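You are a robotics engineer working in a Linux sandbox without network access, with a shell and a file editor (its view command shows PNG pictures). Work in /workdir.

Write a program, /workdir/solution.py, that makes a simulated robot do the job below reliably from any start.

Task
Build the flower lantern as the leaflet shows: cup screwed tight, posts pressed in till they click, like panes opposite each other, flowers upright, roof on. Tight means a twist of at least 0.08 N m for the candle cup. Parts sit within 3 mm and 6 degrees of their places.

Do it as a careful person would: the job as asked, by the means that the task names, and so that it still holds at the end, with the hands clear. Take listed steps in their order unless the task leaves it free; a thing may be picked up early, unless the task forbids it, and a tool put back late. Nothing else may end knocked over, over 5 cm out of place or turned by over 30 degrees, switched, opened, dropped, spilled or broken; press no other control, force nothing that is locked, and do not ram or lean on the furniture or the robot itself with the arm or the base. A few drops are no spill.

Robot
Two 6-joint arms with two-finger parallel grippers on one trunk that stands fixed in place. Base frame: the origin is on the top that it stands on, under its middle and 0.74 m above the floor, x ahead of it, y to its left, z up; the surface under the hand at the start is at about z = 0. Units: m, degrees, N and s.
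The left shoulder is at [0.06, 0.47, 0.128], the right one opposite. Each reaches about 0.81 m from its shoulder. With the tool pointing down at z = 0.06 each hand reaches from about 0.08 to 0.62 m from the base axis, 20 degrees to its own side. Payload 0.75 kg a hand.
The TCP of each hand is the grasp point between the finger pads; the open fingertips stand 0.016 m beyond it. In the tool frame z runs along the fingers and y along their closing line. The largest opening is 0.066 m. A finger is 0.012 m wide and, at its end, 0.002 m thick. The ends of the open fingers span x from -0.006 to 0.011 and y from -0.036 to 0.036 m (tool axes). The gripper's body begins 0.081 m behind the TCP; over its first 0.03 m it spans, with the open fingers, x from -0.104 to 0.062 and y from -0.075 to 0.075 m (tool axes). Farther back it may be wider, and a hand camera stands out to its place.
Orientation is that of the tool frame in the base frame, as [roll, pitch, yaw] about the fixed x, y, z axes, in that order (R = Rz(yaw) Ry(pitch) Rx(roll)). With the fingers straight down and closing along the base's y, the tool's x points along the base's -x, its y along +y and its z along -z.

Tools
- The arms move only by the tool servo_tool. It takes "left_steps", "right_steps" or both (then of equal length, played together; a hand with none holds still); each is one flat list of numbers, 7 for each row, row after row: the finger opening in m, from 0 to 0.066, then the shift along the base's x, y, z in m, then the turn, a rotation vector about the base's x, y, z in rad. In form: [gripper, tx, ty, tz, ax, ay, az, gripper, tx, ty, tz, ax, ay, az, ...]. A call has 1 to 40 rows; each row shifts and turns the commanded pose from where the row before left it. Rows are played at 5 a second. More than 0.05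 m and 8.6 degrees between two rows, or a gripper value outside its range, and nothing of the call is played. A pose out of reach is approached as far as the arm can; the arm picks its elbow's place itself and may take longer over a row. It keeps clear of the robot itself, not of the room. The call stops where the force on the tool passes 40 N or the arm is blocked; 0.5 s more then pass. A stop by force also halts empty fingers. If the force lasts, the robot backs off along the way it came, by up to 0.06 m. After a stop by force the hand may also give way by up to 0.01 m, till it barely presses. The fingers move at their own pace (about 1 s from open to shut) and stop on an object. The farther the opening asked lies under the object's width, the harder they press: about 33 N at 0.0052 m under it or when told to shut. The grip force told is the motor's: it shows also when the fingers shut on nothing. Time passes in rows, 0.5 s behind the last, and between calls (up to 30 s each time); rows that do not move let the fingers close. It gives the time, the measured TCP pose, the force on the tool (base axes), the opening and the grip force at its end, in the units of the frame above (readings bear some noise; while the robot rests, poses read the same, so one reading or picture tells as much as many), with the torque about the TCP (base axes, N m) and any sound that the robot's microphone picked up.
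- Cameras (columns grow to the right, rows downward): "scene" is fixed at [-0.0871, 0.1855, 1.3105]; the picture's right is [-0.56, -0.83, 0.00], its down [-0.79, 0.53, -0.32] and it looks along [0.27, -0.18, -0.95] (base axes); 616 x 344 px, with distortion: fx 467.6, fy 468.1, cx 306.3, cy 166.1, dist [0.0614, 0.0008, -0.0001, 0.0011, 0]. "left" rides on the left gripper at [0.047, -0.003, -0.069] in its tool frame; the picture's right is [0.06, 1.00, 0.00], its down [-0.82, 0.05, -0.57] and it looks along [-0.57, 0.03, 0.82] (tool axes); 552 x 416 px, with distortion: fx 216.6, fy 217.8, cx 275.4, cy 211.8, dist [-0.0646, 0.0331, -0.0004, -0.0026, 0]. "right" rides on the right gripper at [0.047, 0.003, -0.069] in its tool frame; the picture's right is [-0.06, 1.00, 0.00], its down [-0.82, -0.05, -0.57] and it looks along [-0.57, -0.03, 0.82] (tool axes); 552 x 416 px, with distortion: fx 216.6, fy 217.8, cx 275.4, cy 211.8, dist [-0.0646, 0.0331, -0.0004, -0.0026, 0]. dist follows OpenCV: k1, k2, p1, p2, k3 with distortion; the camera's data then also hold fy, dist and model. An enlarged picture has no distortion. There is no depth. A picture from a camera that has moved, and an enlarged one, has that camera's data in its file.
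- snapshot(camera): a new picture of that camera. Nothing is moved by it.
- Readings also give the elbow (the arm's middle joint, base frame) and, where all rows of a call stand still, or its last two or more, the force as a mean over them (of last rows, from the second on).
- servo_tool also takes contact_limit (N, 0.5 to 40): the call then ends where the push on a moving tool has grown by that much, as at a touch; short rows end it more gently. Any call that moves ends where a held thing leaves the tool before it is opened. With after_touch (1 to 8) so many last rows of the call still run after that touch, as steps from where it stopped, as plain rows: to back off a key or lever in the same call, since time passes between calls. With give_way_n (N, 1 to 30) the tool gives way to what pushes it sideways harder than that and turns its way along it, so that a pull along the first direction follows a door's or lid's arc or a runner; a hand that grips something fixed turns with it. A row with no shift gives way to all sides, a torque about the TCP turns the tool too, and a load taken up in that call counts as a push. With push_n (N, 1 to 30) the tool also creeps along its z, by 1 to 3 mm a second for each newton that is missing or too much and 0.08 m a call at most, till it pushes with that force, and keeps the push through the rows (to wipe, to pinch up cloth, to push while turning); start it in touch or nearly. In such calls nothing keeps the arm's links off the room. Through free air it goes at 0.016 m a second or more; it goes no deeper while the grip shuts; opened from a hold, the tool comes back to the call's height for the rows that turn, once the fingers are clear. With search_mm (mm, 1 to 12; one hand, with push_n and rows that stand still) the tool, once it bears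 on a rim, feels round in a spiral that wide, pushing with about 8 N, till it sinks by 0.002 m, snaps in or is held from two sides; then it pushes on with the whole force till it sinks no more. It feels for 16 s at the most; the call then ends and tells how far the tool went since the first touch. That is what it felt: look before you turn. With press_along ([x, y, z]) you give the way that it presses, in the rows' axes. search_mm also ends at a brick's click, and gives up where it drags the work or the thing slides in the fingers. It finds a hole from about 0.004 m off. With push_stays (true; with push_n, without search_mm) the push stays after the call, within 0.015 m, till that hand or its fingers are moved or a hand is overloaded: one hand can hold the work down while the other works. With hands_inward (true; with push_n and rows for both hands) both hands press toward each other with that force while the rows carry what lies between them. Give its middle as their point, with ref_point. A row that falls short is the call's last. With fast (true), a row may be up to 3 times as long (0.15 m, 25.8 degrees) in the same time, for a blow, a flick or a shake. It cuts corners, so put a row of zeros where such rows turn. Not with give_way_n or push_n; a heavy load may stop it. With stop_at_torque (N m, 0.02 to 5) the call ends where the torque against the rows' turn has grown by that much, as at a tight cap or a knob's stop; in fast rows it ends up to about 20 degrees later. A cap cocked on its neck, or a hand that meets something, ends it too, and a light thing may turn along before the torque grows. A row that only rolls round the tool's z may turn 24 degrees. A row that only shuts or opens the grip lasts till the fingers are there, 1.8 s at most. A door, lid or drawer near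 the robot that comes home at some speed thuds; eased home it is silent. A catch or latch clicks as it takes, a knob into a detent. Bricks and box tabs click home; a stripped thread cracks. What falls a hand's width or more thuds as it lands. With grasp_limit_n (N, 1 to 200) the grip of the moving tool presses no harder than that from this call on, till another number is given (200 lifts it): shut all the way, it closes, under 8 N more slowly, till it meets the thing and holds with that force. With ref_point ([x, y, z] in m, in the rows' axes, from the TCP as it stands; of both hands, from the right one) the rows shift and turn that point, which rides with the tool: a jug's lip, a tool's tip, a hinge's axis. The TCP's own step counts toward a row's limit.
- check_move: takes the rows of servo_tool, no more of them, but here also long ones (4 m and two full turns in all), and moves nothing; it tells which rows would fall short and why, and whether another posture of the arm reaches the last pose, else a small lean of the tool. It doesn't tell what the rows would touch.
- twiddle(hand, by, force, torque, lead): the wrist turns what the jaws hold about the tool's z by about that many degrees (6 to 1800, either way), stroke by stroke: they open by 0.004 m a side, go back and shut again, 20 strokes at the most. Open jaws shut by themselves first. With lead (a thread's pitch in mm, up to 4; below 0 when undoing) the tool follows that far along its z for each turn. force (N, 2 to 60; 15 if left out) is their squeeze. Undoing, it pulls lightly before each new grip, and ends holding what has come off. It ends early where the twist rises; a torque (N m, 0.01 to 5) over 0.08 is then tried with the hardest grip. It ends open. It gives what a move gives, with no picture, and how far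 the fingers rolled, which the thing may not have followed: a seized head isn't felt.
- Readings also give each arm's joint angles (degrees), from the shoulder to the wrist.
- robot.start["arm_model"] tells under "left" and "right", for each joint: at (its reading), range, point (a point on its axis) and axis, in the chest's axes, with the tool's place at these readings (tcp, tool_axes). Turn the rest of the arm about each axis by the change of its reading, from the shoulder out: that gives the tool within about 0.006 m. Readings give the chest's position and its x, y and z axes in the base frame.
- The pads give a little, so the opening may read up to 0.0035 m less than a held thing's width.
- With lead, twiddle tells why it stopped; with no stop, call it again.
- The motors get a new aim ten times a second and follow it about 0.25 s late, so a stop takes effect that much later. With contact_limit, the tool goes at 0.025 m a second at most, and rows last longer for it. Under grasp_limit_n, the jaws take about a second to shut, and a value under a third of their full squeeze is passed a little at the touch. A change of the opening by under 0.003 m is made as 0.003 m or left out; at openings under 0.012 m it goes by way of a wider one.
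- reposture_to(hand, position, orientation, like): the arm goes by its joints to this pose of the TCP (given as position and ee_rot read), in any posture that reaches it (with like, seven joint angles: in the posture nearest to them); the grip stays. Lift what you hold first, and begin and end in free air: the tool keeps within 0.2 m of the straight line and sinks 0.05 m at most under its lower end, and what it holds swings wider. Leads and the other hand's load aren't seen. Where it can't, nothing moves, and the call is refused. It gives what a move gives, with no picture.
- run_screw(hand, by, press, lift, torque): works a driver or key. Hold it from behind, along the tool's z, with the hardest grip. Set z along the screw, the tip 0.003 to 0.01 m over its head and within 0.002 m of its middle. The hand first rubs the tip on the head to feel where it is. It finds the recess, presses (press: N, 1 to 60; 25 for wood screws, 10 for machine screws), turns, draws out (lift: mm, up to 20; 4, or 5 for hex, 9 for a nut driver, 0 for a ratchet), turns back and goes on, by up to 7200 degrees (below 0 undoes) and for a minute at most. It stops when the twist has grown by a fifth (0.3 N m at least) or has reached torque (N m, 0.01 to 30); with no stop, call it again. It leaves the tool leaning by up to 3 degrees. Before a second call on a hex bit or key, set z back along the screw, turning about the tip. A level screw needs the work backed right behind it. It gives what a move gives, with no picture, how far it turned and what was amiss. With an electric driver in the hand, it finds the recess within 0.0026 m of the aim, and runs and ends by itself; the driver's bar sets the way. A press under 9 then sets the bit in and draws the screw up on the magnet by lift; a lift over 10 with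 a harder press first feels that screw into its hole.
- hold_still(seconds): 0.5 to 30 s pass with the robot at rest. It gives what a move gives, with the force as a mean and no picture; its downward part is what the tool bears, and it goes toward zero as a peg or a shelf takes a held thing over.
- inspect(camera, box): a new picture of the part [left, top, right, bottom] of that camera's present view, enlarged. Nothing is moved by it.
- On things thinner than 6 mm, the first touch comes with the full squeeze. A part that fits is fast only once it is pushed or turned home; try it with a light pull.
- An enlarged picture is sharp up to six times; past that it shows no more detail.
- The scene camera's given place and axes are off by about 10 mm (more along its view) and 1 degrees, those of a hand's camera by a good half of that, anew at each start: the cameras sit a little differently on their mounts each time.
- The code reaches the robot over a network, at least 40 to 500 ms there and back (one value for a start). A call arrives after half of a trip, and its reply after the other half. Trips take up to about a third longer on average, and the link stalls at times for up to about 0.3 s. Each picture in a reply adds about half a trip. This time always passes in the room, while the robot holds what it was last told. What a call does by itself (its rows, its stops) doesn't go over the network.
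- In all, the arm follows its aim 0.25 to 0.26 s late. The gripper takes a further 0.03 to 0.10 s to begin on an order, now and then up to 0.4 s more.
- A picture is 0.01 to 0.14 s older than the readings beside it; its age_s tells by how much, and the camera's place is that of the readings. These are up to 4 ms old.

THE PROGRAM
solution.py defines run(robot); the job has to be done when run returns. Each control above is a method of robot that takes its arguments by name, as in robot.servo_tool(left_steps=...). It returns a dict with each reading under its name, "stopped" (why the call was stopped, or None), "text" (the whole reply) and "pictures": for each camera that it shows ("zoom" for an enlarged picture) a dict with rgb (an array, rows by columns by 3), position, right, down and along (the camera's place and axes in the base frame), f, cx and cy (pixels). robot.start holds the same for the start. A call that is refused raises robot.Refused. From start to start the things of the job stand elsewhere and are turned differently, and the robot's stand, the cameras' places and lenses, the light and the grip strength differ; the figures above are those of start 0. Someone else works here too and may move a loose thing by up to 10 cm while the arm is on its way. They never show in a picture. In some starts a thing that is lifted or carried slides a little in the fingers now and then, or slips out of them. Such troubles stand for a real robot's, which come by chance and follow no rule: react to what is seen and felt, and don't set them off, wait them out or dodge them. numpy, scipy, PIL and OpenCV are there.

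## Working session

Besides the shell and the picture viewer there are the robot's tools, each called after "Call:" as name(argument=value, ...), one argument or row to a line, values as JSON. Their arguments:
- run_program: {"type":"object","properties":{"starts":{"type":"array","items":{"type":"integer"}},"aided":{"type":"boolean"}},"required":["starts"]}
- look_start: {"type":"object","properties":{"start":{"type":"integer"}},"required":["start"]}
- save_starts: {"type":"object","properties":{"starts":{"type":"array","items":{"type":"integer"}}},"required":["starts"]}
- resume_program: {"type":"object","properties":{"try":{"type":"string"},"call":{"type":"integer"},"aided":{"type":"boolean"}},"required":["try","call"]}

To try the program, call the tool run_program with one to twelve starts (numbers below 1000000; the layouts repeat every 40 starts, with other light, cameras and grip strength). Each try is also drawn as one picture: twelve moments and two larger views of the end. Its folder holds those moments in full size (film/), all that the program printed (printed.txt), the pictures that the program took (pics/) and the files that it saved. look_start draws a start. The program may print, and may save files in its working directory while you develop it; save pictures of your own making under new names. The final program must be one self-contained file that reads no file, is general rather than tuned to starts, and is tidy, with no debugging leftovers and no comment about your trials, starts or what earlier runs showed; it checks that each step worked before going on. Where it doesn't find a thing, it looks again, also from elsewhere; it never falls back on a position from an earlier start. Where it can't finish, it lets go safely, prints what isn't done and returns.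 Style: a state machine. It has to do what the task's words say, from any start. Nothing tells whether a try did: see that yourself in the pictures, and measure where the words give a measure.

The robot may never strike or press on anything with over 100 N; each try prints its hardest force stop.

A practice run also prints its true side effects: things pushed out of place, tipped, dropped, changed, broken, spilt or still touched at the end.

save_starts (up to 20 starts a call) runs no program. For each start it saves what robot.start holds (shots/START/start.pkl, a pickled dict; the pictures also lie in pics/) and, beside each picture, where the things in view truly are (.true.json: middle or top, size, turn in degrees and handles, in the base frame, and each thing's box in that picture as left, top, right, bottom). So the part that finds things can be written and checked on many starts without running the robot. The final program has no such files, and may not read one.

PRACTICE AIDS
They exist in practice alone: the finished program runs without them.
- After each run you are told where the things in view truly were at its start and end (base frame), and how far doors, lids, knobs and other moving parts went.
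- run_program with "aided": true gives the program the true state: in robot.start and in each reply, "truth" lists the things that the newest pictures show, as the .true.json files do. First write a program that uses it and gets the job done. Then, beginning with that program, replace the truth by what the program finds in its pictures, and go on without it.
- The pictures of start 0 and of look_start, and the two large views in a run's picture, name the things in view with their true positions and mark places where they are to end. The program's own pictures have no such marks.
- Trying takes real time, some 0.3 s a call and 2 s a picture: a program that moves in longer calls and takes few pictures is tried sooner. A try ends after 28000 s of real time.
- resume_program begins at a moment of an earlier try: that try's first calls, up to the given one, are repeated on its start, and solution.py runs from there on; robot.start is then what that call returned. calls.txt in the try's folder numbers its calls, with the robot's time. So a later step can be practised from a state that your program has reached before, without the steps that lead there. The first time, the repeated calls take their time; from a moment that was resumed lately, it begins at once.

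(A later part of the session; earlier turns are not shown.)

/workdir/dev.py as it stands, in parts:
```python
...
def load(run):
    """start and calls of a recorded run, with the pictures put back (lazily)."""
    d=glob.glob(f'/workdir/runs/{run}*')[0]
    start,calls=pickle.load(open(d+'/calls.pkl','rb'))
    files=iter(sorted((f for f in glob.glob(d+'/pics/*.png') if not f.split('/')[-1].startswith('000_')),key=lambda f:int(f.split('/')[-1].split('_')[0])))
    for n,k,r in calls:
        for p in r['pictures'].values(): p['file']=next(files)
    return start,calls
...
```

```bash
cd /workdir && cat src/h_plan.py src/j_hands.py
```

```text
# ---------------------------------------------------------------- planning

DOWN = pose(np.diag([-1.0, 1.0, -1.0]))
APPROACH = 45 * MM         # the straight way along the fingers to a grasp, and back from it
HOVER = 12 * MM            # height of a carried part over its first touch
LIFT = 30 * MM
PAD = mm(2.5, 0, 7)        # where the fingers bear, in the tool's frame


def grasps(kind):
    """Poses of the tool in a part's frame, each with its tilt from the part's axis."""
    round_turns, square_turns, flat_turns = range(0, 360, 15), range(0, 360, 90), (90, 270)
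    points, turns, tilts, rolls, pad = {
        CUP: ([(0, 0, 16)], round_turns, range(-45, 46, 15), [0], PAD * EZ),
        CANDLE: ([(0, 0, 35)], round_turns, range(-90, 91, 15), [0], PAD),
        POST: ([(0, 0, 110)], square_turns, range(-80, 81, 10), [0], PAD),
        PANE: ([(0, y, 101) for y in (-18, 0, 18)], flat_turns, range(-70, 71, 10), [0], PAD),
        ROOF: ([(0, 0, 49.9)], flat_turns, range(-70, 71, 10), (-30, -15, 0, 15, 30), PAD)}[kind]
    for point, about, tilt, roll in itertools.product(points, turns, tilts, rolls):
        G = shift(*mm(*point)) @ turn(EZ, about) @ turn(EX, roll) @ turn(EY, tilt) @ DOWN @ shift(*-pad)
        yield G, np.hypot(tilt, 1.5 * roll)


def turned_copies(kind, T):
    """The poses in which a part looks the same."""
    step = {CUP: 15, CANDLE: 15, POST: 90, PANE: 180, ROOF: 180}[kind]
    return [T @ turn(EZ, about) for about in range(0, 360, step)]


class Transfer:
    """One arm's way to bring a part to a pose.  It lets go short above the goal, where the part slides the rest."""

    def __init__(self, cost, arm, part, grasp, goal, entry, short):
        self.cost, self.arm, self.part, self.grasp, self.goal = cost, arm, part, grasp, goal
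        self.entry, self.short, self.seat = entry, short, None

    def postures(self):
        T = self.goal @ self.grasp
        poses = [raised(T, h) for h in np.linspace(self.short, self.entry + HOVER + LIFT, 4)]
        poses.append(backed(poses[0], APPROACH))
        return [q for q in map(self.arm.joints, poses) if q is not None]


class Planner:
    """Chooses hands, grasps, places to look from and ways between them."""

    LEAST_SLACK = 8
    LEAST_ROOM = 2.5 * MM

    def __init__(self, scene):
        self.scene = scene

    def strain(self, arm, poses, gap, obstacles):
        """A cost for tool poses that grows near the joints' ends and near obstacles; infinite if one is barred."""
        postures = [arm.joints(T) for T in poses]
        slack = min(arm.kin.slack(q) for q in postures)
        if slack < self.LEAST_SLACK or np.abs(np.diff(postures, axis=0)).max(initial=0) > 45 * DEG:
            return np.inf
        room = min(obstacles.clearance(arm.balls(q, gap)) for q in postures)
        if room < self.LEAST_ROOM:
            return np.inf
        return (max(0, 26 - slack) / 12) ** 2 + (max(0, 14 * MM - room) / (8 * MM)) ** 2

    def fits_round(self, kind, G):
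        return Obstacles([Body(kind.shape, inv(G))]).clearance(hand_balls(round(kind.opening / MM))) > self.LEAST_ROOM

    def pick_cost(self, arm, kind, T, obstacles):
        if T[2, 2] > 0.2:
            return np.inf
        poses = [backed(T, APPROACH), backed(T, APPROACH / 2), T, raised(T, LIFT)]
        return self.strain(arm, poses, kind.opening, obstacles) + (angle(T[:3, 2], -EZ) / 70) ** 2

    def place_cost(self, arm, kind, T, entry, obstacles):
        """The cost of setting a part down, and how far above its goal the fingers have to let go."""
        if T[2, 2] > 0.2 or arm.kin.slack(arm.joints(raised(T, entry + HOVER))) < self.LEAST_SLACK:
            return np.inf, 0
        options = []
        for short in mm(0, 8, 16, 24, 32, 40, 48) if kind is PANE and entry > LIFT else [0]:
            end = raised(T, short)
            cost = self.strain(arm, [raised(T, h) for h in np.linspace(entry + HOVER, short, 4)], kind.width, obstacles)
            if cost < np.inf:
                cost += self.strain(arm, [end, backed(end, APPROACH / 2), backed(end, APPROACH)], kind.opening, obstacles)
            options.append((cost / 2 + (short / (25 * MM)) ** 2, short))
        return min(options)

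    def transfer(self, part, start, goal, entry, most_tilt=90):
        """The best way to bring a part from one pose to another, or None."""
        kind, best = part.kind, None
        near = [start[:3, 3]]
        obstacles = self.scene.obstacles([part], near=near), self.scene.obstacles([part])
        goals, known = turned_copies(kind, goal), {}
        for (G, tilt), arm in itertools.product(sorted(grasps(kind), key=lambda g: g[1]), self.scene.arms):
            cost = (tilt / 35) ** 2
            if tilt > most_tilt or best and cost >= best.cost:
                break
            if kind is not ROOF and abs((start @ G)[2, 1]) > 0.25:
                continue
            cost += self.pick_cost(arm, kind, start @ G, obstacles[0])
            if cost >= (best.cost if best else np.inf) or not self.fits_round(kind, G):
                continue
            for E in goals:
                key = arm.hand, (np.round(E @ G, 4) + 0.0).tobytes()
                if key not in known:
                    known[key] = self.place_cost(arm, kind, E @ G, entry, obstacles[1])
                total, short = known[key]
                if total < np.inf:
                    total += cost + 0.08 * np.abs(arm.joints(E @ G) - arm.joints(start @ G))[5]
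                    if not best or total < best.cost:
                        best = Transfer(total, arm, part, G, E, entry, short)
        return best

    def rests(self, part):
        """Free places on the board where a part can be put down on its way."""
        kind, board = part.kind, self.scene.board.T
        others = Obstacles([body for body in self.scene.bodies() if body is not part])
        radius = np.linalg.norm(kind.balls[:, :2], axis=1).max()
        poses = [turn(EZ, about) for about in (range(0, 180, 30) if kind is ROOF else [0])]
        if kind is CANDLE and part.T[2, 2] < 0.5:
            poses += [turn(EZ, about) @ shift(-27 * MM, 0, 19 * MM) @ turn(EY, 90) for about in range(0, 360, 90)]
        for x, y in itertools.product(mm(-105, -70, 0, 70, 105), mm(-90, -45, 0, 55, 105, 150, 200)):
            probe = carry(board, np.array([[x, y, BOARD_TOP + h, 0] for h in mm(4, 15, 40, 70)]))
            ring = [moved(np.eye(4), (radius + 10 * MM) * turn(EZ, a)[:3, 0]) for a in range(0, 360, 20)]
            inside = abs(x) + radius * (0.72 if kind is ROOF else 1) < BOARD_HALF[0] - 5 * MM
            if inside and others.clearance(np.vstack([probe] + [carry(T, probe) for T in ring])) > 3 * MM:
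                yield from (board @ shift(x, y, BOARD_TOP) @ T for T in poses)

    def plan(self, parts, goal):
        """The next transfer toward a goal for the handiest of some like parts: straight there, or to a rest."""
        kind = parts[0].kind
        most_tilt = 0 if kind is CUP else 90
        direct = [self.transfer(part, part.T, goal, kind.entry, most_tilt) for part in parts]
        best = min(filter(None, direct), key=lambda way: way.cost, default=None)
        if kind in (POST, PANE) or best and best.cost < 5:
            return best, True
        part, onward = parts[0], []
        for rest in self.rests(part):
            way = self.transfer(part, rest, goal, kind.entry, most_tilt)
            if way:
                onward.append((way.cost + 2.5, rest))
        least, is_direct = best.cost if best else np.inf, True
        for cost, rest in sorted(onward, key=lambda option: option[0]):
            way = cost < least and self.transfer(part, part.T, rest, 0)
            if way and 0.5 * way.cost + cost < least:
                best, least, is_direct = way, 0.5 * way.cost + cost, False
        return best, is_direct

    def route(self, arm, goal, near=()):
        """Postures that lead the arm, with what it holds, clear of everything to a goal posture."""
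        obstacles = self.scene.obstacles([arm.held], [self.scene.other(arm).body()], near)
        gap = arm.gap if arm.held else max(arm.gap, arm.opening)

        def room(q):
            if arm.kin.slack(q) < 2:
                return -1.0
            balls = arm.balls(q, gap)
            if arm.held:
                balls = np.vstack([balls, carry(arm.tool_at(q) @ arm.grip, arm.held.kind.balls)])
            return obstacles.clearance(balls)

        def length(a, b):
            return norm((b - a) * arm.LEVERS)

        def free(a, b):
            shares = np.linspace(0, 1, int(length(a, b) / (9 * MM)) + 2)
            for share in np.random.default_rng(0).permutation(shares):
                q = a + (b - a) * share
                if room(q) < min(30 * MM, *(least - 1 * MM + 0.2 * length(q, end) for end, least in ends)):
                    return False
            return True

        ends = [(q, room(q)) for q in (arm.q, goal)]
        if free(arm.q, goal):
            return [goal]
        random = np.random.default_rng(1)
        exits = []
        for end in (arm.q, goal):
            tries = [end + random.normal((0, -0.5, 0.2, 0, 0.1, 0), (0.35, 0.4, 0.6, 0.3, 0.6, 0.3)) * size
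                     for size in np.geomspace(0.12, 1.2, 90)]
            exits.append([end] + [q for q in tries if free(end, q)][:30])
        for a, b in sorted(itertools.product(*exits), key=lambda ab: length(arm.q, ab[0]) + length(*ab) + length(ab[1], goal)):
            if free(a, b):
                return [a, b, goal]
        return None

    def aim_camera(self, arm, target, direction, distance, roll=0):
        """The tool's pose that has a point in the clear half of its camera's picture, seen along a direction."""
        sight = turn(EZ, heading(direction)) @ turn(EY, 90 - angle(direction, -EZ))
        camera = sight @ turn(EX, roll) @ pose(np.column_stack([EY, EZ, EX])) @ turn(EX, -17)
        return pose(camera[:3, :3], target - unit(direction) * distance) @ inv(arm.mount)

    def lookout(self, arm, points, busy=None, across=None, distances=(0.2, 0.27, 0.34)):
        """A posture from which an arm's camera sees some points well, clear of the other arm's postures busy.

        Sight lines across the horizontal direction given are preferred.
        """
        other = self.scene.other(arm).body(busy)
        hiders, obstacles = self.scene.bodies() + [other], self.scene.obstacles(extra=[other])
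        options = []
        for about, dip, distance, roll in itertools.product(range(0, 360, 20), (22, 35, 50, 65), distances, (-35, 0, 35)):
            direction = (turn(EZ, about) @ turn(EY, dip))[:3, 0]
            T = self.aim_camera(arm, points.mean(0), direction, distance, roll)
            q = arm.joints(T)
            if arm.kin.slack(q) > 12:
                cost = distance * 6 + abs(roll) / 100 + abs(dip - 35) / 40 + norm((q - arm.q) * arm.LEVERS)
                options.append((cost + (0 if across is None else 3 * (direction @ across) ** 2), q, T @ arm.mount))
        best, least = None, np.inf
        for cost, q, eye in sorted(options, key=lambda option: option[0]):
            if cost < least and obstacles.clearance(arm.balls(q, OPEN)) > 35 * MM:
                hidden = [h.shape.hides(apply(inv(h.T), eye[:3, 3]), apply(inv(h.T), points), -2 * MM) for h in hiders]
                cost += 5 * np.any(hidden, axis=0).mean()
                if cost < least:
                    best, least = q, cost
        return best


# ---------------------------------------------------------------- handling

class Handler:
    """Picks parts up, carries them and sets them down, watched by both cameras."""

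    def __init__(self, scene):
        self.scene, self.planner = scene, Planner(scene)

    def home(self, arm):
        side = np.sign(arm.kin.shoulder[1])
        return arm.joints(shift(0.24, side * 0.37, 0.31) @ turn(EZ, -side * 45) @ DOWN)

    def travel(self, arm, q, near=()):
        route = self.planner.route(arm, q, near)
        other = self.scene.other(arm)
        if route is None and not other.held:
            aside = self.planner.route(other, self.home(other))
            if aside:
                other.follow(aside)
                route = self.planner.route(arm, q, near)
        if route is None:
            raise Trouble(f'the {arm.hand} arm finds no free way')
        arm.follow(route)

    def watch(self, arm, points, busy=None, across=None):
        """Brings an empty hand to where it sees some points; tells whether there is such a place."""
        q = self.planner.lookout(arm, points, busy, across)
        arm.opening = OPEN
        self.travel(arm, self.home(arm) if q is None else q)
        return q is not None

    def outline(self, kind, T):
        return apply(T, kind.balls[::3, :3])

    def pick(self, way):
        arm, part, kind = way.arm, way.part, way.part.kind
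        near = [part.T[:3, 3]]
        arm.opening = kind.opening
        self.travel(arm, arm.joints(backed(part.T @ way.grasp, APPROACH)), near)
        seen = self.scene.measure(part, self.scene.look([arm], self.outline(kind, part.T)), part.cov)
        if seen.support < 0.5:
            raise Trouble(f'the {part.name} is not where it was')
        part.T = seen.T
        T = part.T @ way.grasp
        arm.line(backed(T, APPROACH / 2))
        arm.settle(backed(T, APPROACH / 2), sideways=2.5 * MM, upright=4 * MM)
        arm.line(T, pace=8 * MM)
        arm.settle(T, [mm(0, 0, 10), mm(0, 0, -30)], sideways=1.3 * MM)
        arm.set_fingers(0.0)
        if not kind.width - 5 * MM < arm.gap < kind.width + 2.5 * MM:
            raise Trouble(f'the fingers missed the {part.name}')
        grip = inv(arm.tool) @ part.T
        grip[1, 3] -= apply(grip, apply(way.grasp, PAD))[1]
        arm.held, arm.grip, part.stored = part, grip, False
        arm.line(raised(arm.tool, LIFT), pace=8 * MM)

    def sense_grip(self, arms, focus):
        """Measures how the first of these arms holds its part."""
        arm = arms[0]
        views = self.scene.look(arms, focus)
        seen = self.scene.measure(arm.held, views, spread(2 * MM, 2.5), tries=3000)
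        if seen.support < 0.45:
            raise Trouble(f'the {arm.held.name} is not seen in the hand')
        arm.grip = inv(arm.tool) @ seen.T
        return seen

    def tool_for(self, arm, T):
        return T @ inv(arm.grip)

    def bearing(self, arm):
        """The points of the held part that meet the lantern first, in the tool's frame."""
        points = {PANE: mm((0, -43, 0), (0, 43, 0)), ROOF: mm((48, 48, 0), (-48, -48, 0))}
        return apply(arm.grip, points.get(arm.held.kind, np.zeros((1, 3))))

    def height(self, arm, goal):
        """How far the held part's foot is above that of its goal."""
        return (arm.tool @ arm.grip)[2, 3] - goal[2, 3]

    def goal_now(self, way):
        """The goal of a transfer; one on the plinth goes with the plinth."""
        return way.goal if way.seat is None else self.scene.plinth.T @ way.seat

    def sense(self, way):
        """Looks with both cameras at the held part and at its goal."""
        arm, kind = way.arm, way.part.kind
        entry = raised(self.goal_now(way), max(way.entry - 12 * MM, 0))
        focus = np.vstack([self.outline(kind, arm.tool @ arm.grip), self.outline(kind, entry)])
        self.sense_grip([arm, self.scene.other(arm)], focus)

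    def hover(self, way, height, sideways, upright):
        arm = way.arm
        T = self.tool_for(arm, raised(self.goal_now(way), height))
        return arm.settle(T, self.bearing(arm), sideways, upright)

    def carry_over(self, way):
        """Brings the held part to just over its first touch, and measures how it lies in the hand."""
        arm, height = way.arm, way.entry + HOVER
        self.travel(arm, arm.joints(raised(self.goal_now(way), height) @ way.grasp))
        for _ in range(3):
            self.hover(way, height, 2 * MM, 4 * MM)
            before = arm.grip
            self.sense(way)
            distance, turned = apart(before, arm.grip)
            if distance < 3 * MM and turned < 3:
                break

    def sink(self, way, floor, pace=3 * MM, light=7.0, firm=15.0):
        """Lowers the held part to a height, in steps that keep it in line.  Tells whether it got there."""
        arm, goal, heights = way.arm, self.goal_now(way), []
        for _ in range(60):
            heights.append(self.height(arm, goal))
            stalled = len(heights) > 2 and heights[-3] - heights[-1] < 1 * MM
            if heights[-1] <= floor or arm.push > (light if stalled else firm):
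                break
            drop = min(pace, max(heights[-1] - floor, 3 * MM))
            arm.line(self.tool_for(arm, raised(goal, heights[-1] - drop)))
        return heights[-1] <= floor

    def enter(self, way):
        """Starts the held part into its place; where it bears on the rim, lifts it, looks and tries again."""
        arm, kind = way.arm, way.part.kind
        for _ in range(6):
            self.hover(way, kind.entry + 5 * MM, 0.7 * MM, 3 * MM)
            if self.sink(way, kind.guided):
                return
            arm.relax()
            arm.line(self.tool_for(arm, raised(self.goal_now(way), kind.entry + 8 * MM)))
            self.scene.jolt()
            self.sense(way)
        raise Trouble(f'the {way.part.name} does not go into its place')

    def press(self, way):
        """Presses a post till it clicks.  Tells whether the click was heard."""
        arm, goal = way.arm, self.goal_now(way)
        for _ in range(24):
            if 'snap' in arm.heard or arm.push > 31 or self.height(arm, goal) < -12 * MM:
                break
            arm.line(self.tool_for(arm, raised(goal, self.height(arm, goal) - 3 * MM)))
        return 'snap' in arm.heard

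    def screw_stroke(self, way):
        """Takes the cup anew and turns it clockwise as far as the wrist goes.  Tells whether it met resistance."""
        arm, cup = way.arm, way.part
        self.let_go(arm)
        arm.roll(-160 - arm.q[5] / DEG * arm.kin.sense, pace=8, still=1)
        self.scene.jolt()
        views = self.scene.look([arm, self.scene.other(arm)], self.outline(CUP, cup.T))
        seen = self.scene.measure(cup, views, spread(2 * MM, 2))
        cup.T = seen.T
        height = np.clip(apply(inv(self.scene.plinth.T), seen.T[:3, 3])[2], PLINTH_TOP, PLINTH_TOP + 4 * MM)
        middle = apply(self.scene.plinth.T, EZ * (height + 24 * MM))
        arm.settle(pose(frame(-EZ, arm.tool[:3, 1]), middle), sideways=0.7 * MM, upright=2.5 * MM)
        arm.set_fingers(0.0)
        arm.held, arm.grip = cup, inv(arm.tool) @ cup.T
        for _ in range(8):
            if arm.push > 5:
                break
            arm.line(raised(arm.tool, -3 * MM))
        for _ in range(4):
            if arm.roll(79, pace=2, stop_at_torque=0.1)['stopped'] or arm.twist > 0.25:
                return True
        return False

    def tighten(self, arm):
        """Turns the cup on by degrees till the wrist feels a twist well over the one asked.  Gives that twist."""
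        most = arm.twist
        for _ in range(8):
            if most > 0.3:
                break
            arm.roll(1, pace=2)
            most = max(most, arm.twist)
        return most

    def let_go(self, arm):
        part = arm.held
        arm.relax()
        part.T = arm.tool @ arm.grip
        arm.set_fingers(part.kind.opening)
        arm.held = None

    def release(self, arm):
        self.let_go(arm)
        arm.line(backed(arm.tool, APPROACH + 5 * MM), pace=8 * MM)
```

```bash
cd /workdir && cat exp/devlib.py exp/e16.py dev.py tmp/rep.py tmp/plan1.py tmp/v3.py tmp/pics.py; ls runs shots tmp exp; nproc
```

```text
# ---------------------------------------------------------------- DEV
import pickle,time
np.set_printoptions(precision=2,suppress=True,linewidth=200)
T0=time.time()
LOGF=open('log.txt','w')
def log(*a): print(*a,file=LOGF,flush=True)
def six(T): return (as_six(T)*[1e3,1e3,1e3,57.3,57.3,57.3]).round(1).tolist()
class Rec:
    def __init__(s,robot): s.r=robot; s.start=robot.start; s.Refused=robot.Refused; s.calls=[]; s.truth={}; s.last=robot.start
    def __getattr__(s,name):
        def f(**k):
            r=getattr(s.r,name)(**k)
            c=dict(r); c['pictures']={n:{a:b for a,b in p.items() if a!='rgb'} for n,p in r.get('pictures',{}).items()}
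            s.calls.append((name,k,c))
            if 'time' in r and 'left_position' in r: s.last=r
            extra=[(a,b) for a,b in r.items() if a in('heard','fingers rolled','strokes') or 'reach' in a or 'short' in a]
            if r.get('stopped') or extra: log('   #',len(s.calls),name,'STOP '+str(r.get('stopped'))[:200] if r.get('stopped') else '',str(extra)[:150])
            return r
        return f
    def save(s): pickle.dump((s.start,s.calls),open('calls.pkl','wb')); pickle.dump(STATES,open('states.pkl','wb')); log('cpu',round(time.process_time()),'wall',round(time.time()-T0))
def stub_survey(job,robot):
    sc,pl=job.scene,job.planner; T={}; shots=[]
    def note(r):
        for t in r.get('truth') or []: T[t['name']]=t
    note(robot.start)
    for arm in sc.arms:
        side=np.sign(arm.kin.shoulder[1]); own=[]
        for (target,eye,roll),gap in zip((((0.32,0.25,0),(0.24,0.3,0.38),0),((0.3,0.0,0),(0.2,0.2,0.36),30),((0.3,0.0,0),(0.36,0.22,0.34),-30),((0.3,0.2,0),(0.15,0.24,0.33),0)),(66,25,45,66)):
            target,eye=np.array(target)*(1,side,1),np.array(eye)*(1,side,1)
            q=arm.joints(pl.aim_camera(arm,target,target-eye,norm(target-eye),roll*side)); arm.opening=gap*MM
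            arm.follow([q]); pic=arm.picture(); note(robot.calls[-1][2]); own.append((pic,arm.gap)); shots.append((arm,pic,arm.q,arm.gap))
            if gap!=45: own.append((arm.picture([138,150,414,358]),arm.gap))
        arm.follow([job.home(arm)])
        eye=Body(None,arm.told_mount.copy(),spread(5*MM,0.6))
        f=Fit([(View(p,eye),Body(finger_shape(g),np.eye(4))) for p,g in own],[eye],tries=3000); arm.seen_mount=eye.T
        log('mount',six(inv(arm.told_mount)@eye.T),np.round(list(f.support.values()),2))
    b=T['lantern plinth']; W=shift(*b['centre'][:2])@turn(EZ,b['yaw']+90)
    sc.board=Body(board_shape(),W); sc.plinth=Body(plinth_shape(),W,sc.CREEP)
    tight=spread(mm(.7,.7,.2),np.array([.7,.7,1.5]))
    sc.parts=[Part(POST,W@shift(*p,BOARD_TOP),tight) for p in RACK_PLACES]+[Part(PANE,W@shift(*p,BOARD_TOP),tight,n) for p,n in zip(STAND_PLACES,('lavender','heather','heather','lavender'))]
    for p in sc.parts: p.stored=True
    for n,k in(('candle cup',CUP),('beeswax candle',CANDLE),('lantern roof',ROOF)):
        t=T[n]; c=t['centre']; sc.parts.append(Part(k,shift(c[0],c[1],t['foot_top_z'][0])@turn(EZ,t['yaw']+90),spread(mm(2,2,.3),np.array([.3,.3,2]))))
    for arm,pic,q,gap in shots:
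        v=arm.view(pic,arm.eye(q),gap); f=sc.calibrate([v],tries=5000)
    for arm in sc.arms: arm.sightings=[]
    for arm,pic,q,gap in shots: sc.calibrate([arm.view(pic,arm.eye(q),gap)])
    for arm in sc.arms: log(arm.hand,arm.errors[:3]*1e3,arm.errors[3:12]/DEG,arm.errors[12:15]*1e3,arm.errors[15:]/DEG)
_line=Arm.line
def line(s,T,pace=12*MM,still=0):
    _line(s,T,pace,still)
    if TRACE[0] is not None and s.held:
        o=inv(TRACE[1].goal_now(TRACE[0]))@s.tool@s.grip; TRACE[2].append('%.1f,%.1f,%.1f|%.0f'%(*(o[:3,3]*1e3),s.push))
Arm.line=line
TRACE=[None,None,[]]
def traced(name):
    f=getattr(Handler,name)
    def g(s,way,*a,**k):
        TRACE[:]=[way,s,[]]
        try: r=f(s,way,*a,**k); return r
        finally: log('  ',name,'#',len(way.arm.robot.calls),' '.join(TRACE[2][-3 if name=='hover' else 0:]),'(%d)'%len(TRACE[2])); TRACE[0]=None
    setattr(Handler,name,g)
for n in('sink','press','hover'): traced(n)
def state(tag,arm,goal=None):
    r=arm.robot.last
    log(tag,'#',len(arm.robot.calls),'t',r['time'],'off',six(inv(goal)@arm.tool@arm.grip) if goal is not None else '','F',r[arm.hand+'_ft_force'],'T',r[arm.hand+'_torque'],'gap',round(arm.gap*1e3,1),r[arm.hand+'_grasp_force'])
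_measure=Scene.measure
def measure(s,part,views,cov,tries=1500):
    b=_measure(s,part,views,cov,tries)
    log('   measure',part.name,'#',len(s.arms[0].robot.calls),six(inv(part.T)@b.T),'sup %.2f n %.0f'%(b.support,b.count),'sd %.2f'%(np.sqrt(np.linalg.eigvalsh(b.cov[:3,:3])[-1])*1e3))
    return b
Scene.measure=measure
_cal=Scene.calibrate
def cal(s,views,tries=1500):
    f=_cal(s,views,tries)
    log('   calib',*['%s %.1f/%.1f %d/%d'%(e.arm.hand[0],apart(p,e.T)[0]*1e3,apart(p,e.T)[1],*f.seen_by(e)) for e,p in zip(f.free[:-1],f.prior)],'pl %.2f'%f.support[s.plinth],[six(inv(s.board.T)@s.plinth.T)[i] for i in(0,1,5)])
    return f
Scene.calibrate=cal
STATES={}
_shoot=Scene.shoot
def shoot(s,arms,focus=None):
    import copy
    if s.board is not None:
        STATES[len(s.arms[0].robot.calls)]=copy.deepcopy(dict(board=s.board.T,plinth=(s.plinth.T,s.plinth.cov),parts=[(p.kind.name,p.name,p.T,p.cov,p.seat,p.stored) for p in s.parts],
          arms=[dict({k:v for k,v in a.__dict__.items() if k not in('robot','kin','held','sightings')},held=None if a.held is None else s.parts.index(a.held)) for a in s.arms],args=([s.arms.index(a) for a in arms],focus)))
        for v,a in zip(STATES[len(s.arms[0].robot.calls)]['arms'],s.arms): v['sightings']=list(a.sightings)
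    return _shoot(s,arms,focus)
Scene.shoot=shoot
def run(robot):
    robot=Rec(robot)
    try: go(robot)
    finally: robot.save()
STEPS=[('cup',shift(z=PLINTH_TOP)),('candle',shift(z=PLINTH_TOP+11*MM))]+[('post',shift(x*PITCH,y*PITCH,19.2*MM)) for x,y in CORNERS]+[('lavender',shift(x*PITCH,0,PLINTH_TOP)) for x in(1,-1)]+[('heather',shift(0,y*PITCH,PLINTH_TOP)@turn(EZ,90)) for y in(1,-1)]+[('roof',shift(z=146*MM))]
def go(robot):
    job=Handler(Scene(robot)); sc,pl=job.scene,job.planner
    stub_survey(job,robot)
    for name,seat in STEPS:
      for leg in range(3):
        way,direct=pl.plan([p for p in sc.parts if p.name==name and p.seat is None],sc.plinth.T@seat)
        if direct: way.seat=inv(sc.plinth.T)@way.goal
        arm,part,kind=way.arm,way.part,way.part.kind; other=sc.other(arm)
        log('==',name,arm.hand,direct,'cost',round(way.cost,1),'tilt',round(angle(way.grasp[:3,2],-EZ)),'short',way.short,'#',len(robot.calls))
        job.travel(other,job.home(other))
        job.pick(way); state('picked',arm)
        job.watch(other,job.outline(kind,raised(way.goal,way.entry+HOVER)),way.postures()+[arm.q],across=unit((way.goal@way.grasp)[:3,0]*(1,1,0)))
        job.carry_over(way)
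        if not direct:
            job.sink(way,-5*MM); job.release(arm); part.cov=spread(2*MM,2); continue
        job.enter(way)
        if kind is CUP:
            job.sink(way,2*MM)
            for k in range(7):
                r=job.screw_stroke(way); state('stroke',arm); log('cup z',(inv(sc.plinth.T)@part.T)[:3,3]*1e3)
                if r: log('twist',job.tighten(arm)); break
        elif kind is POST: log('click',job.press(way))
        else: job.sink(way,way.short if way.short else -3*MM,pace=8*MM if kind is PANE else 3*MM)
        state('end',arm,job.goal_now(way))
        job.release(arm); sc.jolt(); part.seat=way.seat
        v=sc.look([arm,other],job.outline(kind,job.goal_now(way))); sc.bodies()
        b=sc.measure(part,v,spread(2*MM,2)); log('RESULT',name,six(inv(job.goal_now(way))@b.T))
        break
    for arm in sc.arms: job.travel(arm,job.home(arm))
import glob,pickle,json
for f in sorted(glob.glob('/workdir/src/*.py')): exec(compile(open(f).read(),f,'exec'))
np.set_printoptions(precision=3,suppress=True,linewidth=200)
def readpose(r,h): return pose(Rotation.from_euler('xyz',r[h+'_ee_rot'],degrees=True).as_matrix(),r[h+'_position'])
def campose(p):
    R=np.column_stack([p['right'],p['down'],p['along']]); u,_,v=np.linalg.svd(R)
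    return pose(u@v,p['position'])
def draw(view,fit=None,bodies=(),hiders=(),sc=2,crop=None,gamma=0.7,mask=False):
    im=((view.rgb[:,:,::-1]/255.)**gamma*255).astype(np.uint8)
    if mask: im[view.blocked>0]=im[view.blocked>0]//2+np.array([60,0,0],np.uint8)
    im=cv2.resize(im,None,fx=sc,fy=sc,interpolation=cv2.INTER_CUBIC)
    def dot(p,c): cv2.circle(im,(int(((p[0]+.5)*sc-.5)*16),int(((p[1]+.5)*sc-.5)*16)),14,c,-1,cv2.LINE_AA,4)
    for b in bodies:
        for p in Match(view,b,hiders).at: dot(p,(255,255,0))
    if fit is not None:
        for m in fit.matches:
            if m.view is view:
                for p,f in zip(view.project(apply(m.body.T,m.points)),m.found): dot(p,(0,255,0) if f else (0,0,255))
    if crop is not None: im=im[int(crop[1]*sc):int(crop[3]*sc),int(crop[0]*sc):int(crop[2]*sc)]
    return im
def tile(ims,cols,out='/workdir/tmp/m.png'):
    H=max(i.shape[0] for i in ims);W=max(i.shape[1] for i in ims)
    ims=[cv2.copyMakeBorder(i,0,H-i.shape[0],0,W-i.shape[1],0) for i in ims]
    while len(ims)%cols: ims.append(ims[0]*0)
    cv2.imwrite(out,np.vstack([np.hstack(ims[i:i+cols]) for i in range(0,len(ims),cols)]))
def mount(D,h):
    L=[l for l in D['log'] if l['tag'].startswith('finger') and l['cam']==h][:6]
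    N=nudge(np.mean([as_six(inv(readpose(l['read'],h))@campose(l['pic'])) for l in D['log'] if l['cam']==h],0))
    eye=Body(None,N.copy(),spread(5*MM,0.6))
    Fit([(View(l['pic'],eye),Body(finger_shape(l['read'][h+'_finger_gap']),np.eye(4))) for l in L],[eye],tries=3000)
    return N,eye.T
def mask(v,M,gap):
    for s in(-1,1):
        for Q in finger_points(s,gap): v.block(apply(inv(M),Q),3*v.focal[0]/216)
def load(run):
    """start and calls of a recorded run, with the pictures put back (lazily)."""
    d=glob.glob(f'/workdir/runs/{run}*')[0]
    start,calls=pickle.load(open(d+'/calls.pkl','rb'))
    files=iter(sorted((f for f in glob.glob(d+'/pics/*.png') if not f.split('/')[-1].startswith('000_')),key=lambda f:int(f.split('/')[-1].split('_')[0])))
    for n,k,r in calls:
        for p in r['pictures'].values(): p['file']=next(files)
    return start,calls
def pic(calls,n): return cv2.imread(next(iter(calls[n-1][2]['pictures'].values()))['file'])
class Halt(BaseException): pass
class Replay:
    """gives back the recorded replies from call number first+1 on"""
    class Refused(Exception): pass
    def __init__(s,run,first=0,last=10**9):
        s.start,s.rec=load(run); s.n=first; s.last=last
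    def __getattr__(s,name):
        def f(**k):
            if s.n>=min(s.last,len(s.rec)): raise Halt()
            n,k0,r=s.rec[s.n]; s.n+=1
            assert n==name,(s.n,n,name)
            r=dict(r); r['pictures']={a:dict(p,rgb=cv2.imread(p['file'])[:,:,::-1].copy()) for a,p in r['pictures'].items()}
            return r
        return f
def restore(run,n):
    """the scene as it was before the look that begins with call n"""
    d=glob.glob(f'/workdir/runs/{run}*')[0]; S=pickle.load(open(d+'/states.pkl','rb'))[n-1]
    robot=Replay(run); Arm.take_command=lambda s:None; sc=Scene(robot); robot.n=n-1
    sc.board=Body(board_shape(),S['board']); sc.plinth=Body(plinth_shape(),*S['plinth'])
    for k,name,T,cov,seat,stored in S['parts']:
        p=Part(globals()[k.upper()],T,cov,name); p.seat,p.stored=seat,stored; sc.parts.append(p)
    for a,v in zip(sc.arms,S['arms']):
        a.__dict__.update(v); a.held=None if v['held'] is None else sc.parts[v['held']]
    return sc,S['args']
import sys,os,shutil,runpy,cProfile,pstats; sys.path.insert(0,'/workdir')
import dev
os.makedirs('/tmp/rep',exist_ok=True); os.chdir('/tmp/rep')
g=runpy.run_path('/workdir/solution.py'); p=cProfile.Profile()
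try: p.runcall(g['run'],dev.Replay(sys.argv[1]))
except BaseException as e: print(repr(e))
shutil.copy('states.pkl',dev.glob.glob(f'/workdir/runs/{sys.argv[1]}*')[0])
pstats.Stats(p).sort_stats('cumtime').print_stats(28)
import sys,time; sys.path.insert(0,'/workdir')
from dev import *
class R: pass
def world(s):
    r=R(); r.start=pickle.load(open(f'/workdir/shots/{s}/start.pkl','rb')); T={}
    for f in glob.glob(f'/workdir/shots/{s}/pics/*.true.json'):
        for t in json.load(open(f))['things']: T[t['name']]=t
    sc=Scene(r); b=T.get('lantern plinth') or T['flower lantern work board']
    W=shift(*b['centre'][:2])@turn(EZ,b['yaw']+90)
    sc.board=Body(board_shape(),W); sc.plinth=Body(plinth_shape(),W,spread(MM,1))
    sc.parts=[Part(POST,W@shift(*p,BOARD_TOP),None) for p in RACK_PLACES]+[Part(PANE,W@shift(*p,BOARD_TOP),None,n) for p,n in zip(STAND_PLACES,('lavender','heather','heather','lavender'))]
    for n,k in(('candle cup',CUP),('beeswax candle',CANDLE),('lantern roof',ROOF)):
        if n not in T: continue
        t=T[n]; c=t['centre']
        if k is CANDLE and t['tilt']>45: P=shift(*c)@turn(EZ,b['yaw']+90+(180 if FLIP else 0))@turn(EY,90)@shift(z=-0.032)
        else: P=shift(c[0],c[1],t['foot_top_z'][0])@turn(EZ,t['yaw']+90)
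        sc.parts.append(Part(k,P,None))
    return sc,W
FLIP=0
def steps():
    yield 'cup',shift(z=PLINTH_TOP)
    yield 'candle',shift(z=PLINTH_TOP+11*MM)
    for x,y in CORNERS: yield 'post',shift(x*PITCH,y*PITCH,PLINTH_TOP-10*MM)
    for x in(1,-1): yield 'lavender',shift(x*PITCH,0,PLINTH_TOP)
    for y in(1,-1): yield 'heather',shift(0,y*PITCH,PLINTH_TOP)@turn(EZ,90)
    yield 'roof',shift(z=147.2*MM)
if __name__=='__main__':
  for s in map(int,sys.argv[1:]):
    FLIP=s%2
    sc,W=world(s); pl=Planner(sc); out=[]; t0=time.time()
    for name,seat in steps():
        ps=[p for p in sc.parts if p.name==name and p.seat is None]
        if not ps: out.append('?'); continue
        txt=''
        for leg in range(3):
            way,direct=pl.plan(ps,W@seat)
            if way is None: txt+='NONE'; ps[0].seat=seat; break
            txt+=f"{way.arm.hand[0]}{angle(way.grasp[:3,2],-EZ):.0f}"+(f"^{way.short/MM:.0f}" if way.short else '')+(f"({way.cost:.0f})" if way.cost>4 else '')
            way.part.T=way.goal
            if direct: way.part.seat=seat; break
            txt+='>'
        out.append(txt)
    print(s,W[:2,3].round(2),round(heading(W[:3,0])),' '.join(out),round(time.time()-t0),flush=True)
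import sys; sys.path.insert(0,'/workdir')
from dev import *
S=np.array([1e3,1e3,1e3,57,57,57])
for n in map(int,sys.argv[2:]):
    sc,(ai,focus)=restore(sys.argv[1],n); arms=[sc.arms[i] for i in ai]; arm=arms[0]
    views=sc.shoot(arms,focus); pri=[views[0].eye.T,views[-1].eye.T]; f=sc.calibrate(views)
    print(n,arm.hand,'eyes',[(v.eye.T[:3,3]-p[:3,3])*1e3 for v,p in zip((views[0],views[-1]),pri)],'sd',[np.sqrt(np.diag(v.eye.cov))*S for v in (views[0],views[-1])])
    part=arm.held; hiders=[b for b in sc.bodies() if b is not part]
    for tag,vs in(('own',[v for v in views if v.eye.arm is arm]),('obs',[v for v in views if v.eye.arm is not arm]),('both',views)):
        body=Body(part.shape,part.T,spread(2*MM,2.5)); fit=Fit([(v,body) for v in vs],[body],hiders,tries=3000)
        D=inv(part.T)@body.T
        print('  ',tag,as_six(D)*S,'top',apply(D,EZ*.112)*1e3-(0,0,112),round(fit.support[body],2))
    for p in sc.parts:
        if p.kind is POST:
            b=sc.measure(p,views,spread(.5*MM,.5)); print('   post',(apply(inv(sc.plinth.T)@b.T,EZ*.13)*1e3).round(1),round(b.support,2),int(b.count),end='')
    print()
import sys; sys.path.insert(0,'/workdir')
from dev import *
s,c=load(sys.argv[1]); g=lambda im:((im/255.)**0.75*255).astype(np.uint8)
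tile([cv2.flip(g(pic(c,int(n))),-1) for n in sys.argv[3:]],int(sys.argv[2]))
exp:
base1.py
base2.py
devlib.py
e10.py
e11.py
e14.py
e15.py
e16.py
lib0.py

runs:
002_start1
004_start8
005_start3
006_start12
006_start25
006_start3
007_start3
007_start45
008_start25
009_start25
010_start3
011_start3
012_start3
013_start3
014_start3
015_start25
016_start3

shots:
0
1
10
11
12
13
14
15
16
17
18
19
2
20
21
22
23
24
25
26
27
28
29
3
30
31
32
33
34
35
36
37
38
39
4
5
6
7
8
9

tmp:
a1.py
a2.py
a3.py
a4.py
a5.py
bundle.py
c1.py
fing.py
fing2.py
g1.py
kin.pkl
kin1.py
kin2.pkl
kin2.py
kin3.py
kin4.py
kin5.py
kin8.pkl
m.png
mont.py
p1.txt
p2.txt
pics.py
plan1.py
rep.py
s3.py
sc0.png
sc12.png
sc24.png
sc36.png
st1.py
survey.py
survey2.py
v1.py
v2.py
v3.py
2
```

```bash
cd /workdir && ls runs/016_start3 | head -20; grep -v "^   calib\|^   measure\|hover" runs/016_start3/log.txt | cut -c1-330 | tail -60; python - <<'E'
import json
d=json.load(open('shots/8/pics/000_scene.true.json'))
for t in d['things']: print(t)
E
```

```text
calls.pkl
calls.txt
film
film.png
log.txt
pics
printed.txt
solution.py
states.pkl
end # 217 t 431.1 off [0.5, -1.2, -0.4, -0.4, 0.0, 0.2] F [4.5, -5.9, 15.3] T [0.27, -0.01, -0.04] gap 15.0 31.9
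RESULT post [0.1, -0.1, 0.0, -0.0, 0.0, 0.1]
== post left True cost 0.2 tilt 10 short 0 # 224
picked # 236 t 463.9 off  F [0.5, 0.4, -4.3] T [-0.12, -0.08, 0.04] gap 15.0 32.0
   sink # 264 1.4,-0.5,22.4|-2 -0.2,-0.8,20.5|-3 -0.0,-1.4,20.5|2 1.4,0.0,20.3|-2 1.1,1.3,17.1|-2 1.6,-1.9,17.3|2 0.0,0.1,11.0|8 0.5,-0.5,11.0|10 0.5,-0.7,10.9|12 (9)
   sink # 274 0.4,-1.1,13.7|2 -0.2,-0.5,6.5|2 (2)
   # 282 servo_tool  [('heard', 'snap')]
   press # 282 -0.6,1.0,0.2|4 -0.1,0.5,0.1|8 0.3,-0.4,-0.0|8 0.6,-1.2,0.1|-0 0.4,-0.4,0.0|0 0.4,-0.5,-0.1|9 0.7,-1.6,-0.3|13 0.5,-1.4,-1.3|15 (8)
click True
end # 282 t 511.4 off [0.5, -1.4, -1.3, -0.6, -0.1, 0.1] F [4.2, -7.5, 14.9] T [0.36, -0.13, -0.01] gap 15.0 32.0
RESULT post [-0.2, -0.4, -0.7, 0.0, 0.1, 0.1]
== post left True cost 0.0 tilt 0 short 0 # 289
picked # 300 t 540.8 off  F [-0.2, -0.8, -4.4] T [-0.17, -0.08, 0.03] gap 15.0 31.9
   sink # 322 2.1,-1.3,12.9|2 1.5,-0.1,10.8|3 0.9,0.4,10.6|1 1.0,0.3,10.4|4 1.0,0.0,10.6|-2 0.1,0.3,10.4|-2 0.2,0.2,10.4|4 -0.0,-0.0,5.8|1 (8)
   # 330 servo_tool  [('heard', 'snap')]
   press # 330 -0.0,-0.5,3.3|3 0.5,-1.0,0.9|11 0.7,-1.4,0.8|9 0.6,-1.0,0.9|7 0.3,-0.9,0.8|8 0.3,-0.9,0.7|16 0.3,-0.9,0.6|17 0.9,-0.8,-0.5|21 (8)
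click True
end # 330 t 576.2 off [0.9, -0.8, -0.5, -0.2, -0.3, -0.0] F [4.4, -5.5, 20.9] T [0.32, 0.18, -0.02] gap 15.0 31.7
RESULT post [0.1, 0.3, 0.2, 0.2, -0.0, -0.1]
== post left True cost 0.1 tilt 0 short 0 # 337
picked # 346 t 601.8 off  F [0.1, -0.2, -4.4] T [-0.07, -0.18, 0.01] gap 15.2 31.9
   sink # 373 0.2,-0.5,13.2|2 0.0,0.3,10.5|2 0.3,0.0,9.7|2 0.3,-0.1,9.4|-1 0.3,-0.1,9.2|2 0.4,0.0,9.0|-0 0.6,1.0,4.8|0 (7)
   # 384 servo_tool  [('heard', 'snap')]
   press # 384 1.2,0.7,4.4|2 0.9,-0.1,1.2|3 1.5,-1.0,0.4|12 1.5,-1.4,0.4|13 1.3,-1.4,0.3|10 0.5,-1.4,0.3|13 0.6,-1.3,0.2|15 0.5,-1.4,0.1|19 0.2,-1.0,-0.0|21 0.3,-1.0,-0.1|23 0.7,-0.7,-1.8|28 (11)
click True
end # 384 t 641.1 off [0.7, -0.7, -1.8, 0.0, -0.3, -0.3] F [1.9, -3.2, 27.8] T [0.27, -0.01, -0.03] gap 15.4 31.8
RESULT post [-0.1, 0.1, -0.6, -0.0, -0.1, 0.2]
== lavender right True cost 1.1 tilt 30 short 0.008 # 391
picked # 400 t 668.1 off  F [2.2, 0.2, -5.8] T [0.13, -0.36, -0.08] gap 2.3 31.5
   sink # 426 0.1,-1.6,131.9|-7 2.9,1.6,125.0|8 1.4,-0.3,122.2|4 -0.5,-0.6,117.7|4 0.8,0.2,114.5|4 0.8,0.3,113.9|8 1.1,0.7,113.9|9 (7)
   sink # 443 1.5,0.3,119.2|4 1.2,-1.6,115.9|5 -0.1,0.0,114.0|4 0.1,0.3,114.0|6 -1.0,-1.4,113.9|-6 -0.2,-0.7,115.6|-6 0.3,0.9,114.0|-5 0.8,1.3,114.0|6 1.1,1.3,113.8|9 (9)
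   sink # 466 -0.2,-0.7,132.4|4 0.2,0.4,129.7|4 1.1,0.4,127.4|2 0.4,-1.1,120.9|4 0.3,-0.1,113.8|9 0.4,0.7,113.8|9 0.6,1.0,113.9|7 (7)
   sink # 490 1.1,0.0,131.9|-2 -0.6,-0.5,126.6|4 -0.4,1.2,122.0|4 -0.3,0.5,113.9|6 -0.3,1.0,114.5|8 0.0,1.4,114.6|10 (6)
   sink # 519 0.3,-1.0,131.4|4 0.5,-0.6,126.7|4 0.6,-0.8,122.7|4 2.4,0.5,113.9|8 2.3,0.6,113.6|7 1.2,0.2,113.4|2 0.7,-0.4,113.4|7 0.9,-0.2,113.4|6 0.4,-0.7,113.4|1 0.1,-0.5,113.4|3 0.2,-0.5,113.4|9 (11)
   sink # 547 1.8,1.5,136.1|5 0.5,1.0,134.9|2 -0.7,-0.7,131.0|4 -2.1,0.9,131.0|4 -0.9,-0.7,124.7|4 0.8,-0.7,114.2|4 1.9,-0.7,110.8|5 2.0,-0.6,108.9|5 1.9,-0.6,108.5|-0 1.8,-0.7,108.6|2 1.2,-1.2,106.9|1 (11)
   sink # 562 0.4,-1.2,99.7|5 0.6,-0.7,92.3|4 0.6,-0.3,83.4|5 1.1,-0.4,75.4|4 1.0,-0.4,65.8|4 1.1,-0.6,59.2|4 1.2,-0.6,51.6|3 1.4,-0.3,44.6|4 1.5,0.0,39.6|4 1.7,-0.0,35.8|5 1.5,0.1,31.4|5 1.4,0.5,24.3|6 1.0,-0.4,17.0|4 1.2,-0.7,10.5|6 0.7,-1.2,5.3|2 (15)
end # 562 t 797.4 off [0.7, -1.2, 5.3, -0.2, 0.2, -0.0] F [3.5, -2.5, 2.2] T [0.19, -0.43, -0.19] gap 2.1 32.0
RESULT lavender [0.3, -0.0, -0.1, 0.2, -0.2, -0.3]
== lavender right True cost 0.4 tilt 10 short 0.008 # 569
picked # 579 t 824.1 off  F [0.4, 0.1, -5.2] T [0.05, -0.21, 0.03] gap 2.1 32.4
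   sink # 601 0.4,1.5,136.2|4 -0.5,-0.3,135.9|-1 -0.5,-0.4,135.9|1 -0.5,-2.0,135.7|-6 0.2,-0.6,135.6|-0 -0.3,0.4,130.4|-4 -0.1,1.0,124.8|5 0.7,0.6,114.3|7 0.9,0.6,114.0|6 0.5,0.0,114.4|8 (10)
   sink # 623 -1.4,-0.8,137.7|-5 -0.9,0.2,137.8|1 -1.2,0.8,137.8|3 -0.9,1.2,136.1|-0 -0.6,0.3,133.1|4 -0.6,0.3,126.5|5 0.8,0.1,118.5|5 1.0,0.4,113.4|7 0.8,0.1,113.1|8 0.8,0.3,112.8|8 (10)
   sink # 645 0.4,0.8,135.3|6 0.2,1.3,131.9|7 -0.5,-0.1,130.8|1 -1.1,-0.6,127.4|6 -0.9,-0.3,125.8|6 -0.2,-0.0,120.2|6 0.3,0.3,116.2|6 0.3,0.2,113.3|6 1.5,-1.8,111.9|6 1.2,-0.8,111.4|3 1.6,-0.2,108.3|6 0.9,-0.5,105.5|5 (12)
   sink # 660 0.6,-0.6,94.8|5 0.5,-0.5,86.7|1 0.9,-0.4,79.5|4 0.9,-0.5,70.2|4 1.0,-0.4,62.2|4 1.1,-0.1,54.3|4 1.1,-0.5,47.3|4 1.0,-0.3,41.2|4 1.3,0.0,37.2|2 1.2,0.3,31.9|-0 1.1,0.5,28.6|4 0.7,0.3,21.7|3 0.8,-0.2,13.5|4 0.8,-0.6,9.2|4 0.8,-0.3,6.3|4 (15)
end # 660 t 899.1 off [0.8, -0.3, 6.3, -0.0, -0.0, -0.1] F [5.2, 1.0, 4.0] T [-0.11, 0.03, -0.04] gap 2.1 31.0
RESULT lavender [-0.0, -0.0, -0.1, 0.1, -0.2, 0.1]
== heather left True cost 1.7 tilt 30 short 0.008 # 667
picked # 682 t 932.0 off  F [-1.6, 4.9, -4.3] T [-0.18, 0.0, 0.01] gap 2.1 31.9
   sink # 702 -1.4,-0.3,130.8|2 -0.5,0.1,127.2|4 0.2,0.7,124.6|3 0.0,0.7,121.9|3 -0.2,0.7,121.1|2 -0.2,0.7,118.7|3 -0.4,0.7,112.7|3 0.0,0.4,109.6|3 0.1,0.1,107.4|1 (9)
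   sink # 717 -0.0,0.4,102.8|3 -0.1,0.4,98.3|4 -0.0,0.2,94.3|2 -0.0,0.1,86.3|4 0.2,0.3,78.8|3 -0.4,0.1,73.0|3 -0.0,0.5,63.8|3 0.5,0.6,54.6|2 0.4,0.4,48.7|2 0.5,0.2,40.6|3 0.4,0.2,31.9|2 0.2,0.5,25.2|4 -0.4,0.5,17.7|3 -0.5,0.5,9.6|3 0.4,0.3,4.5|-0 (15)
end # 717 t 971.1 off [0.4, 0.3, 4.5, 0.1, -0.4, 0.2] F [-4.0, 3.9, -0.3] T [-0.21, -0.08, -0.12] gap 2.1 32.0
RESULT heather [0.5, -0.0, 0.1, -0.0, -0.1, -0.2]
== heather right True cost 0.5 tilt 20 short 0.0 # 724
picked # 734 t 995.8 off  F [1.9, 0.3, -6.3] T [0.15, -0.32, 0.1] gap 2.1 32.0
   sink # 759 -1.3,1.5,127.1|6 0.1,0.7,125.1|4 -0.3,-0.7,121.6|6 0.3,-0.2,119.2|6 -0.2,-0.2,117.7|6 -0.3,-0.1,114.3|6 -0.0,-0.3,114.3|7 -0.1,-0.1,114.3|9 (8)
   sink # 780 2.0,1.1,133.9|4 1.3,1.2,126.1|3 0.8,1.3,119.6|6 0.4,0.0,114.0|6 0.0,-0.5,114.0|7 0.0,-0.4,114.0|2 -0.8,-0.4,113.9|-2 -0.9,-0.5,113.9|-2 -0.6,-0.6,113.9|1 0.2,-0.3,113.7|4 0.3,-0.5,113.7|11 (11)
   sink # 801 1.3,-0.7,133.7|4 0.8,-0.8,131.5|2 -1.1,-0.1,124.2|6 0.3,1.1,115.6|4 0.6,0.4,113.9|7 1.0,0.3,114.0|8 -0.9,0.2,113.9|-4 -0.8,0.1,113.8|-1 -0.3,0.2,114.0|2 0.5,-0.2,113.8|8 (10)
   sink # 829 -0.3,-0.3,131.4|1 -1.3,0.3,127.6|5 0.8,0.6,118.2|5 0.8,0.4,115.2|5 0.3,0.5,114.1|6 0.6,0.2,114.1|8 0.6,0.2,114.2|5 0.5,0.2,114.2|6 0.2,0.3,114.2|6 0.9,0.0,114.0|13 (10)
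   sink # 844 1.0,-0.7,129.6|4 1.8,2.2,118.9|5 0.8,1.8,116.3|5 -0.0,-0.6,114.3|7 -0.5,-1.3,114.3|4 -1.0,-2.0,114.4|9 (6)
   sink # 873 0.2,-1.1,136.9|0 0.2,-1.2,132.9|3 -0.7,-0.9,128.6|3 0.2,-0.1,123.1|4 0.9,0.1,114.6|4 0.9,0.3,114.1|8 0.7,0.3,114.0|6 0.8,0.2,114.0|5 -0.1,0.4,114.3|-2 -0.4,0.3,114.3|1 -0.2,0.1,114.3|8 (11)
{'name': 'lantern plinth', 'centre': [0.325, 0.053, 0.025], 'size': [0.13, 0.13, 0.028], 'yaw': -81.0, 'tilt': 0, 'foot_top_z': [0.011, 0.039], 'box': [302, 150, 349, 196]}
{'name': 'beeswax candle', 'centre': [0.165, 0.28, 0.043], 'size': [0.038, 0.038, 0.064], 'yaw': -142.0, 'tilt': 0, 'foot_top_z': [0.011, 0.075], 'box': [228, 199, 244, 215]}
{'name': 'lavender pane', 'centre': [0.409, -0.09, 0.067], 'size': [0.087, 0.003, 0.112], 'yaw': -81.0, 'tilt': 0, 'foot_top_z': [0.011, 0.123]}
{'name': 'heather pane', 'centre': [0.429, -0.214, 0.067], 'size': [0.087, 0.003, 0.112], 'yaw': -81.0, 'tilt': 0, 'foot_top_z': [0.011, 0.123], 'box': [418, 147, 447, 161]}
{'name': 'heather pane', 'centre': [0.291, -0.109, 0.067], 'size': [0.087, 0.003, 0.112], 'yaw': -81.0, 'tilt': 0, 'foot_top_z': [0.011, 0.123], 'box': [363, 187, 400, 198]}
{'name': 'lavender pane', 'centre': [0.311, -0.233, 0.067], 'size': [0.087, 0.003, 0.112], 'yaw': -81.0, 'tilt': 0, 'foot_top_z': [0.011, 0.123], 'box': [406, 190, 434, 200]}
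{'name': 'lantern roof', 'centre': [0.351, 0.24, 0.04], 'size': [0.13, 0.13, 0.058], 'yaw': -81.0, 'tilt': 0, 'foot_top_z': [0.011, 0.069], 'box': [243, 132, 289, 174]}
{'name': 'candle cup', 'centre': [0.149, 0.197, 0.019], 'size': [0.046, 0.046, 0.026], 'yaw': 107.0, 'tilt': 44, 'foot_top_z': [-0.009, 0.047], 'box': [255, 213, 272, 229]}
{'name': 'grooved post', 'centre': [0.192, 0.341, 0.081], 'size': [0.016, 0.016, 0.139], 'yaw': -81.0, 'tilt': 0, 'foot_top_z': [0.011, 0.15], 'box': [208, 183, 223, 197]}
{'name': 'grooved post', 'centre': [0.252, 0.35, 0.081], 'size': [0.016, 0.016, 0.139], 'yaw': -81.0, 'tilt': 0, 'foot_top_z': [0.011, 0.15], 'box': [211, 161, 225, 178]}
{'name': 'grooved post', 'centre': [0.311, 0.36, 0.081], 'size': [0.016, 0.016, 0.139], 'yaw': -81.0, 'tilt': 0, 'foot_top_z': [0.011, 0.15], 'box': [218, 149, 227, 158]}
{'name': 'grooved post', 'centre': [0.37, 0.37, 0.081], 'size': [0.016, 0.016, 0.139], 'yaw': -81.0, 'tilt': 0, 'foot_top_z': [0.011, 0.15]}
{'name': 'flower lantern work board', 'centre': [0.325, 0.053, 0.014], 'size': [0.68, 0.28, 0.027], 'yaw': -81.0, 'tilt': 0, 'foot_top_z': [0.0, 0.027], 'box': [206, 126, 442, 229]}
{'name': 'flower lantern leaflet', 'centre': [0.632, 0.05, 0.133], 'size': [0.42, 0.193, 0.265], 'yaw': -90.0, 'tilt': 0, 'foot_top_z': [0.0, 0.265], 'box': [277, 3, 440, 124]}
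{'name': 'purple square bead', 'centre': [0.303, 0.5, 0.024], 'size': [0.036, 0.036, 0.026], 'yaw': -42.0, 'tilt': 0, 'foot_top_z': [0.011, 0.037], 'box': [169, 138, 182, 150]}
{'name': 'pink fluted bead', 'centre': [0.433, 0.5, 0.023], 'size': [0.056, 0.056, 0.024], 'yaw': -90.0, 'tilt': 0, 'foot_top_z': [0.011, 0.035], 'box': [180, 98, 200, 118]}
```

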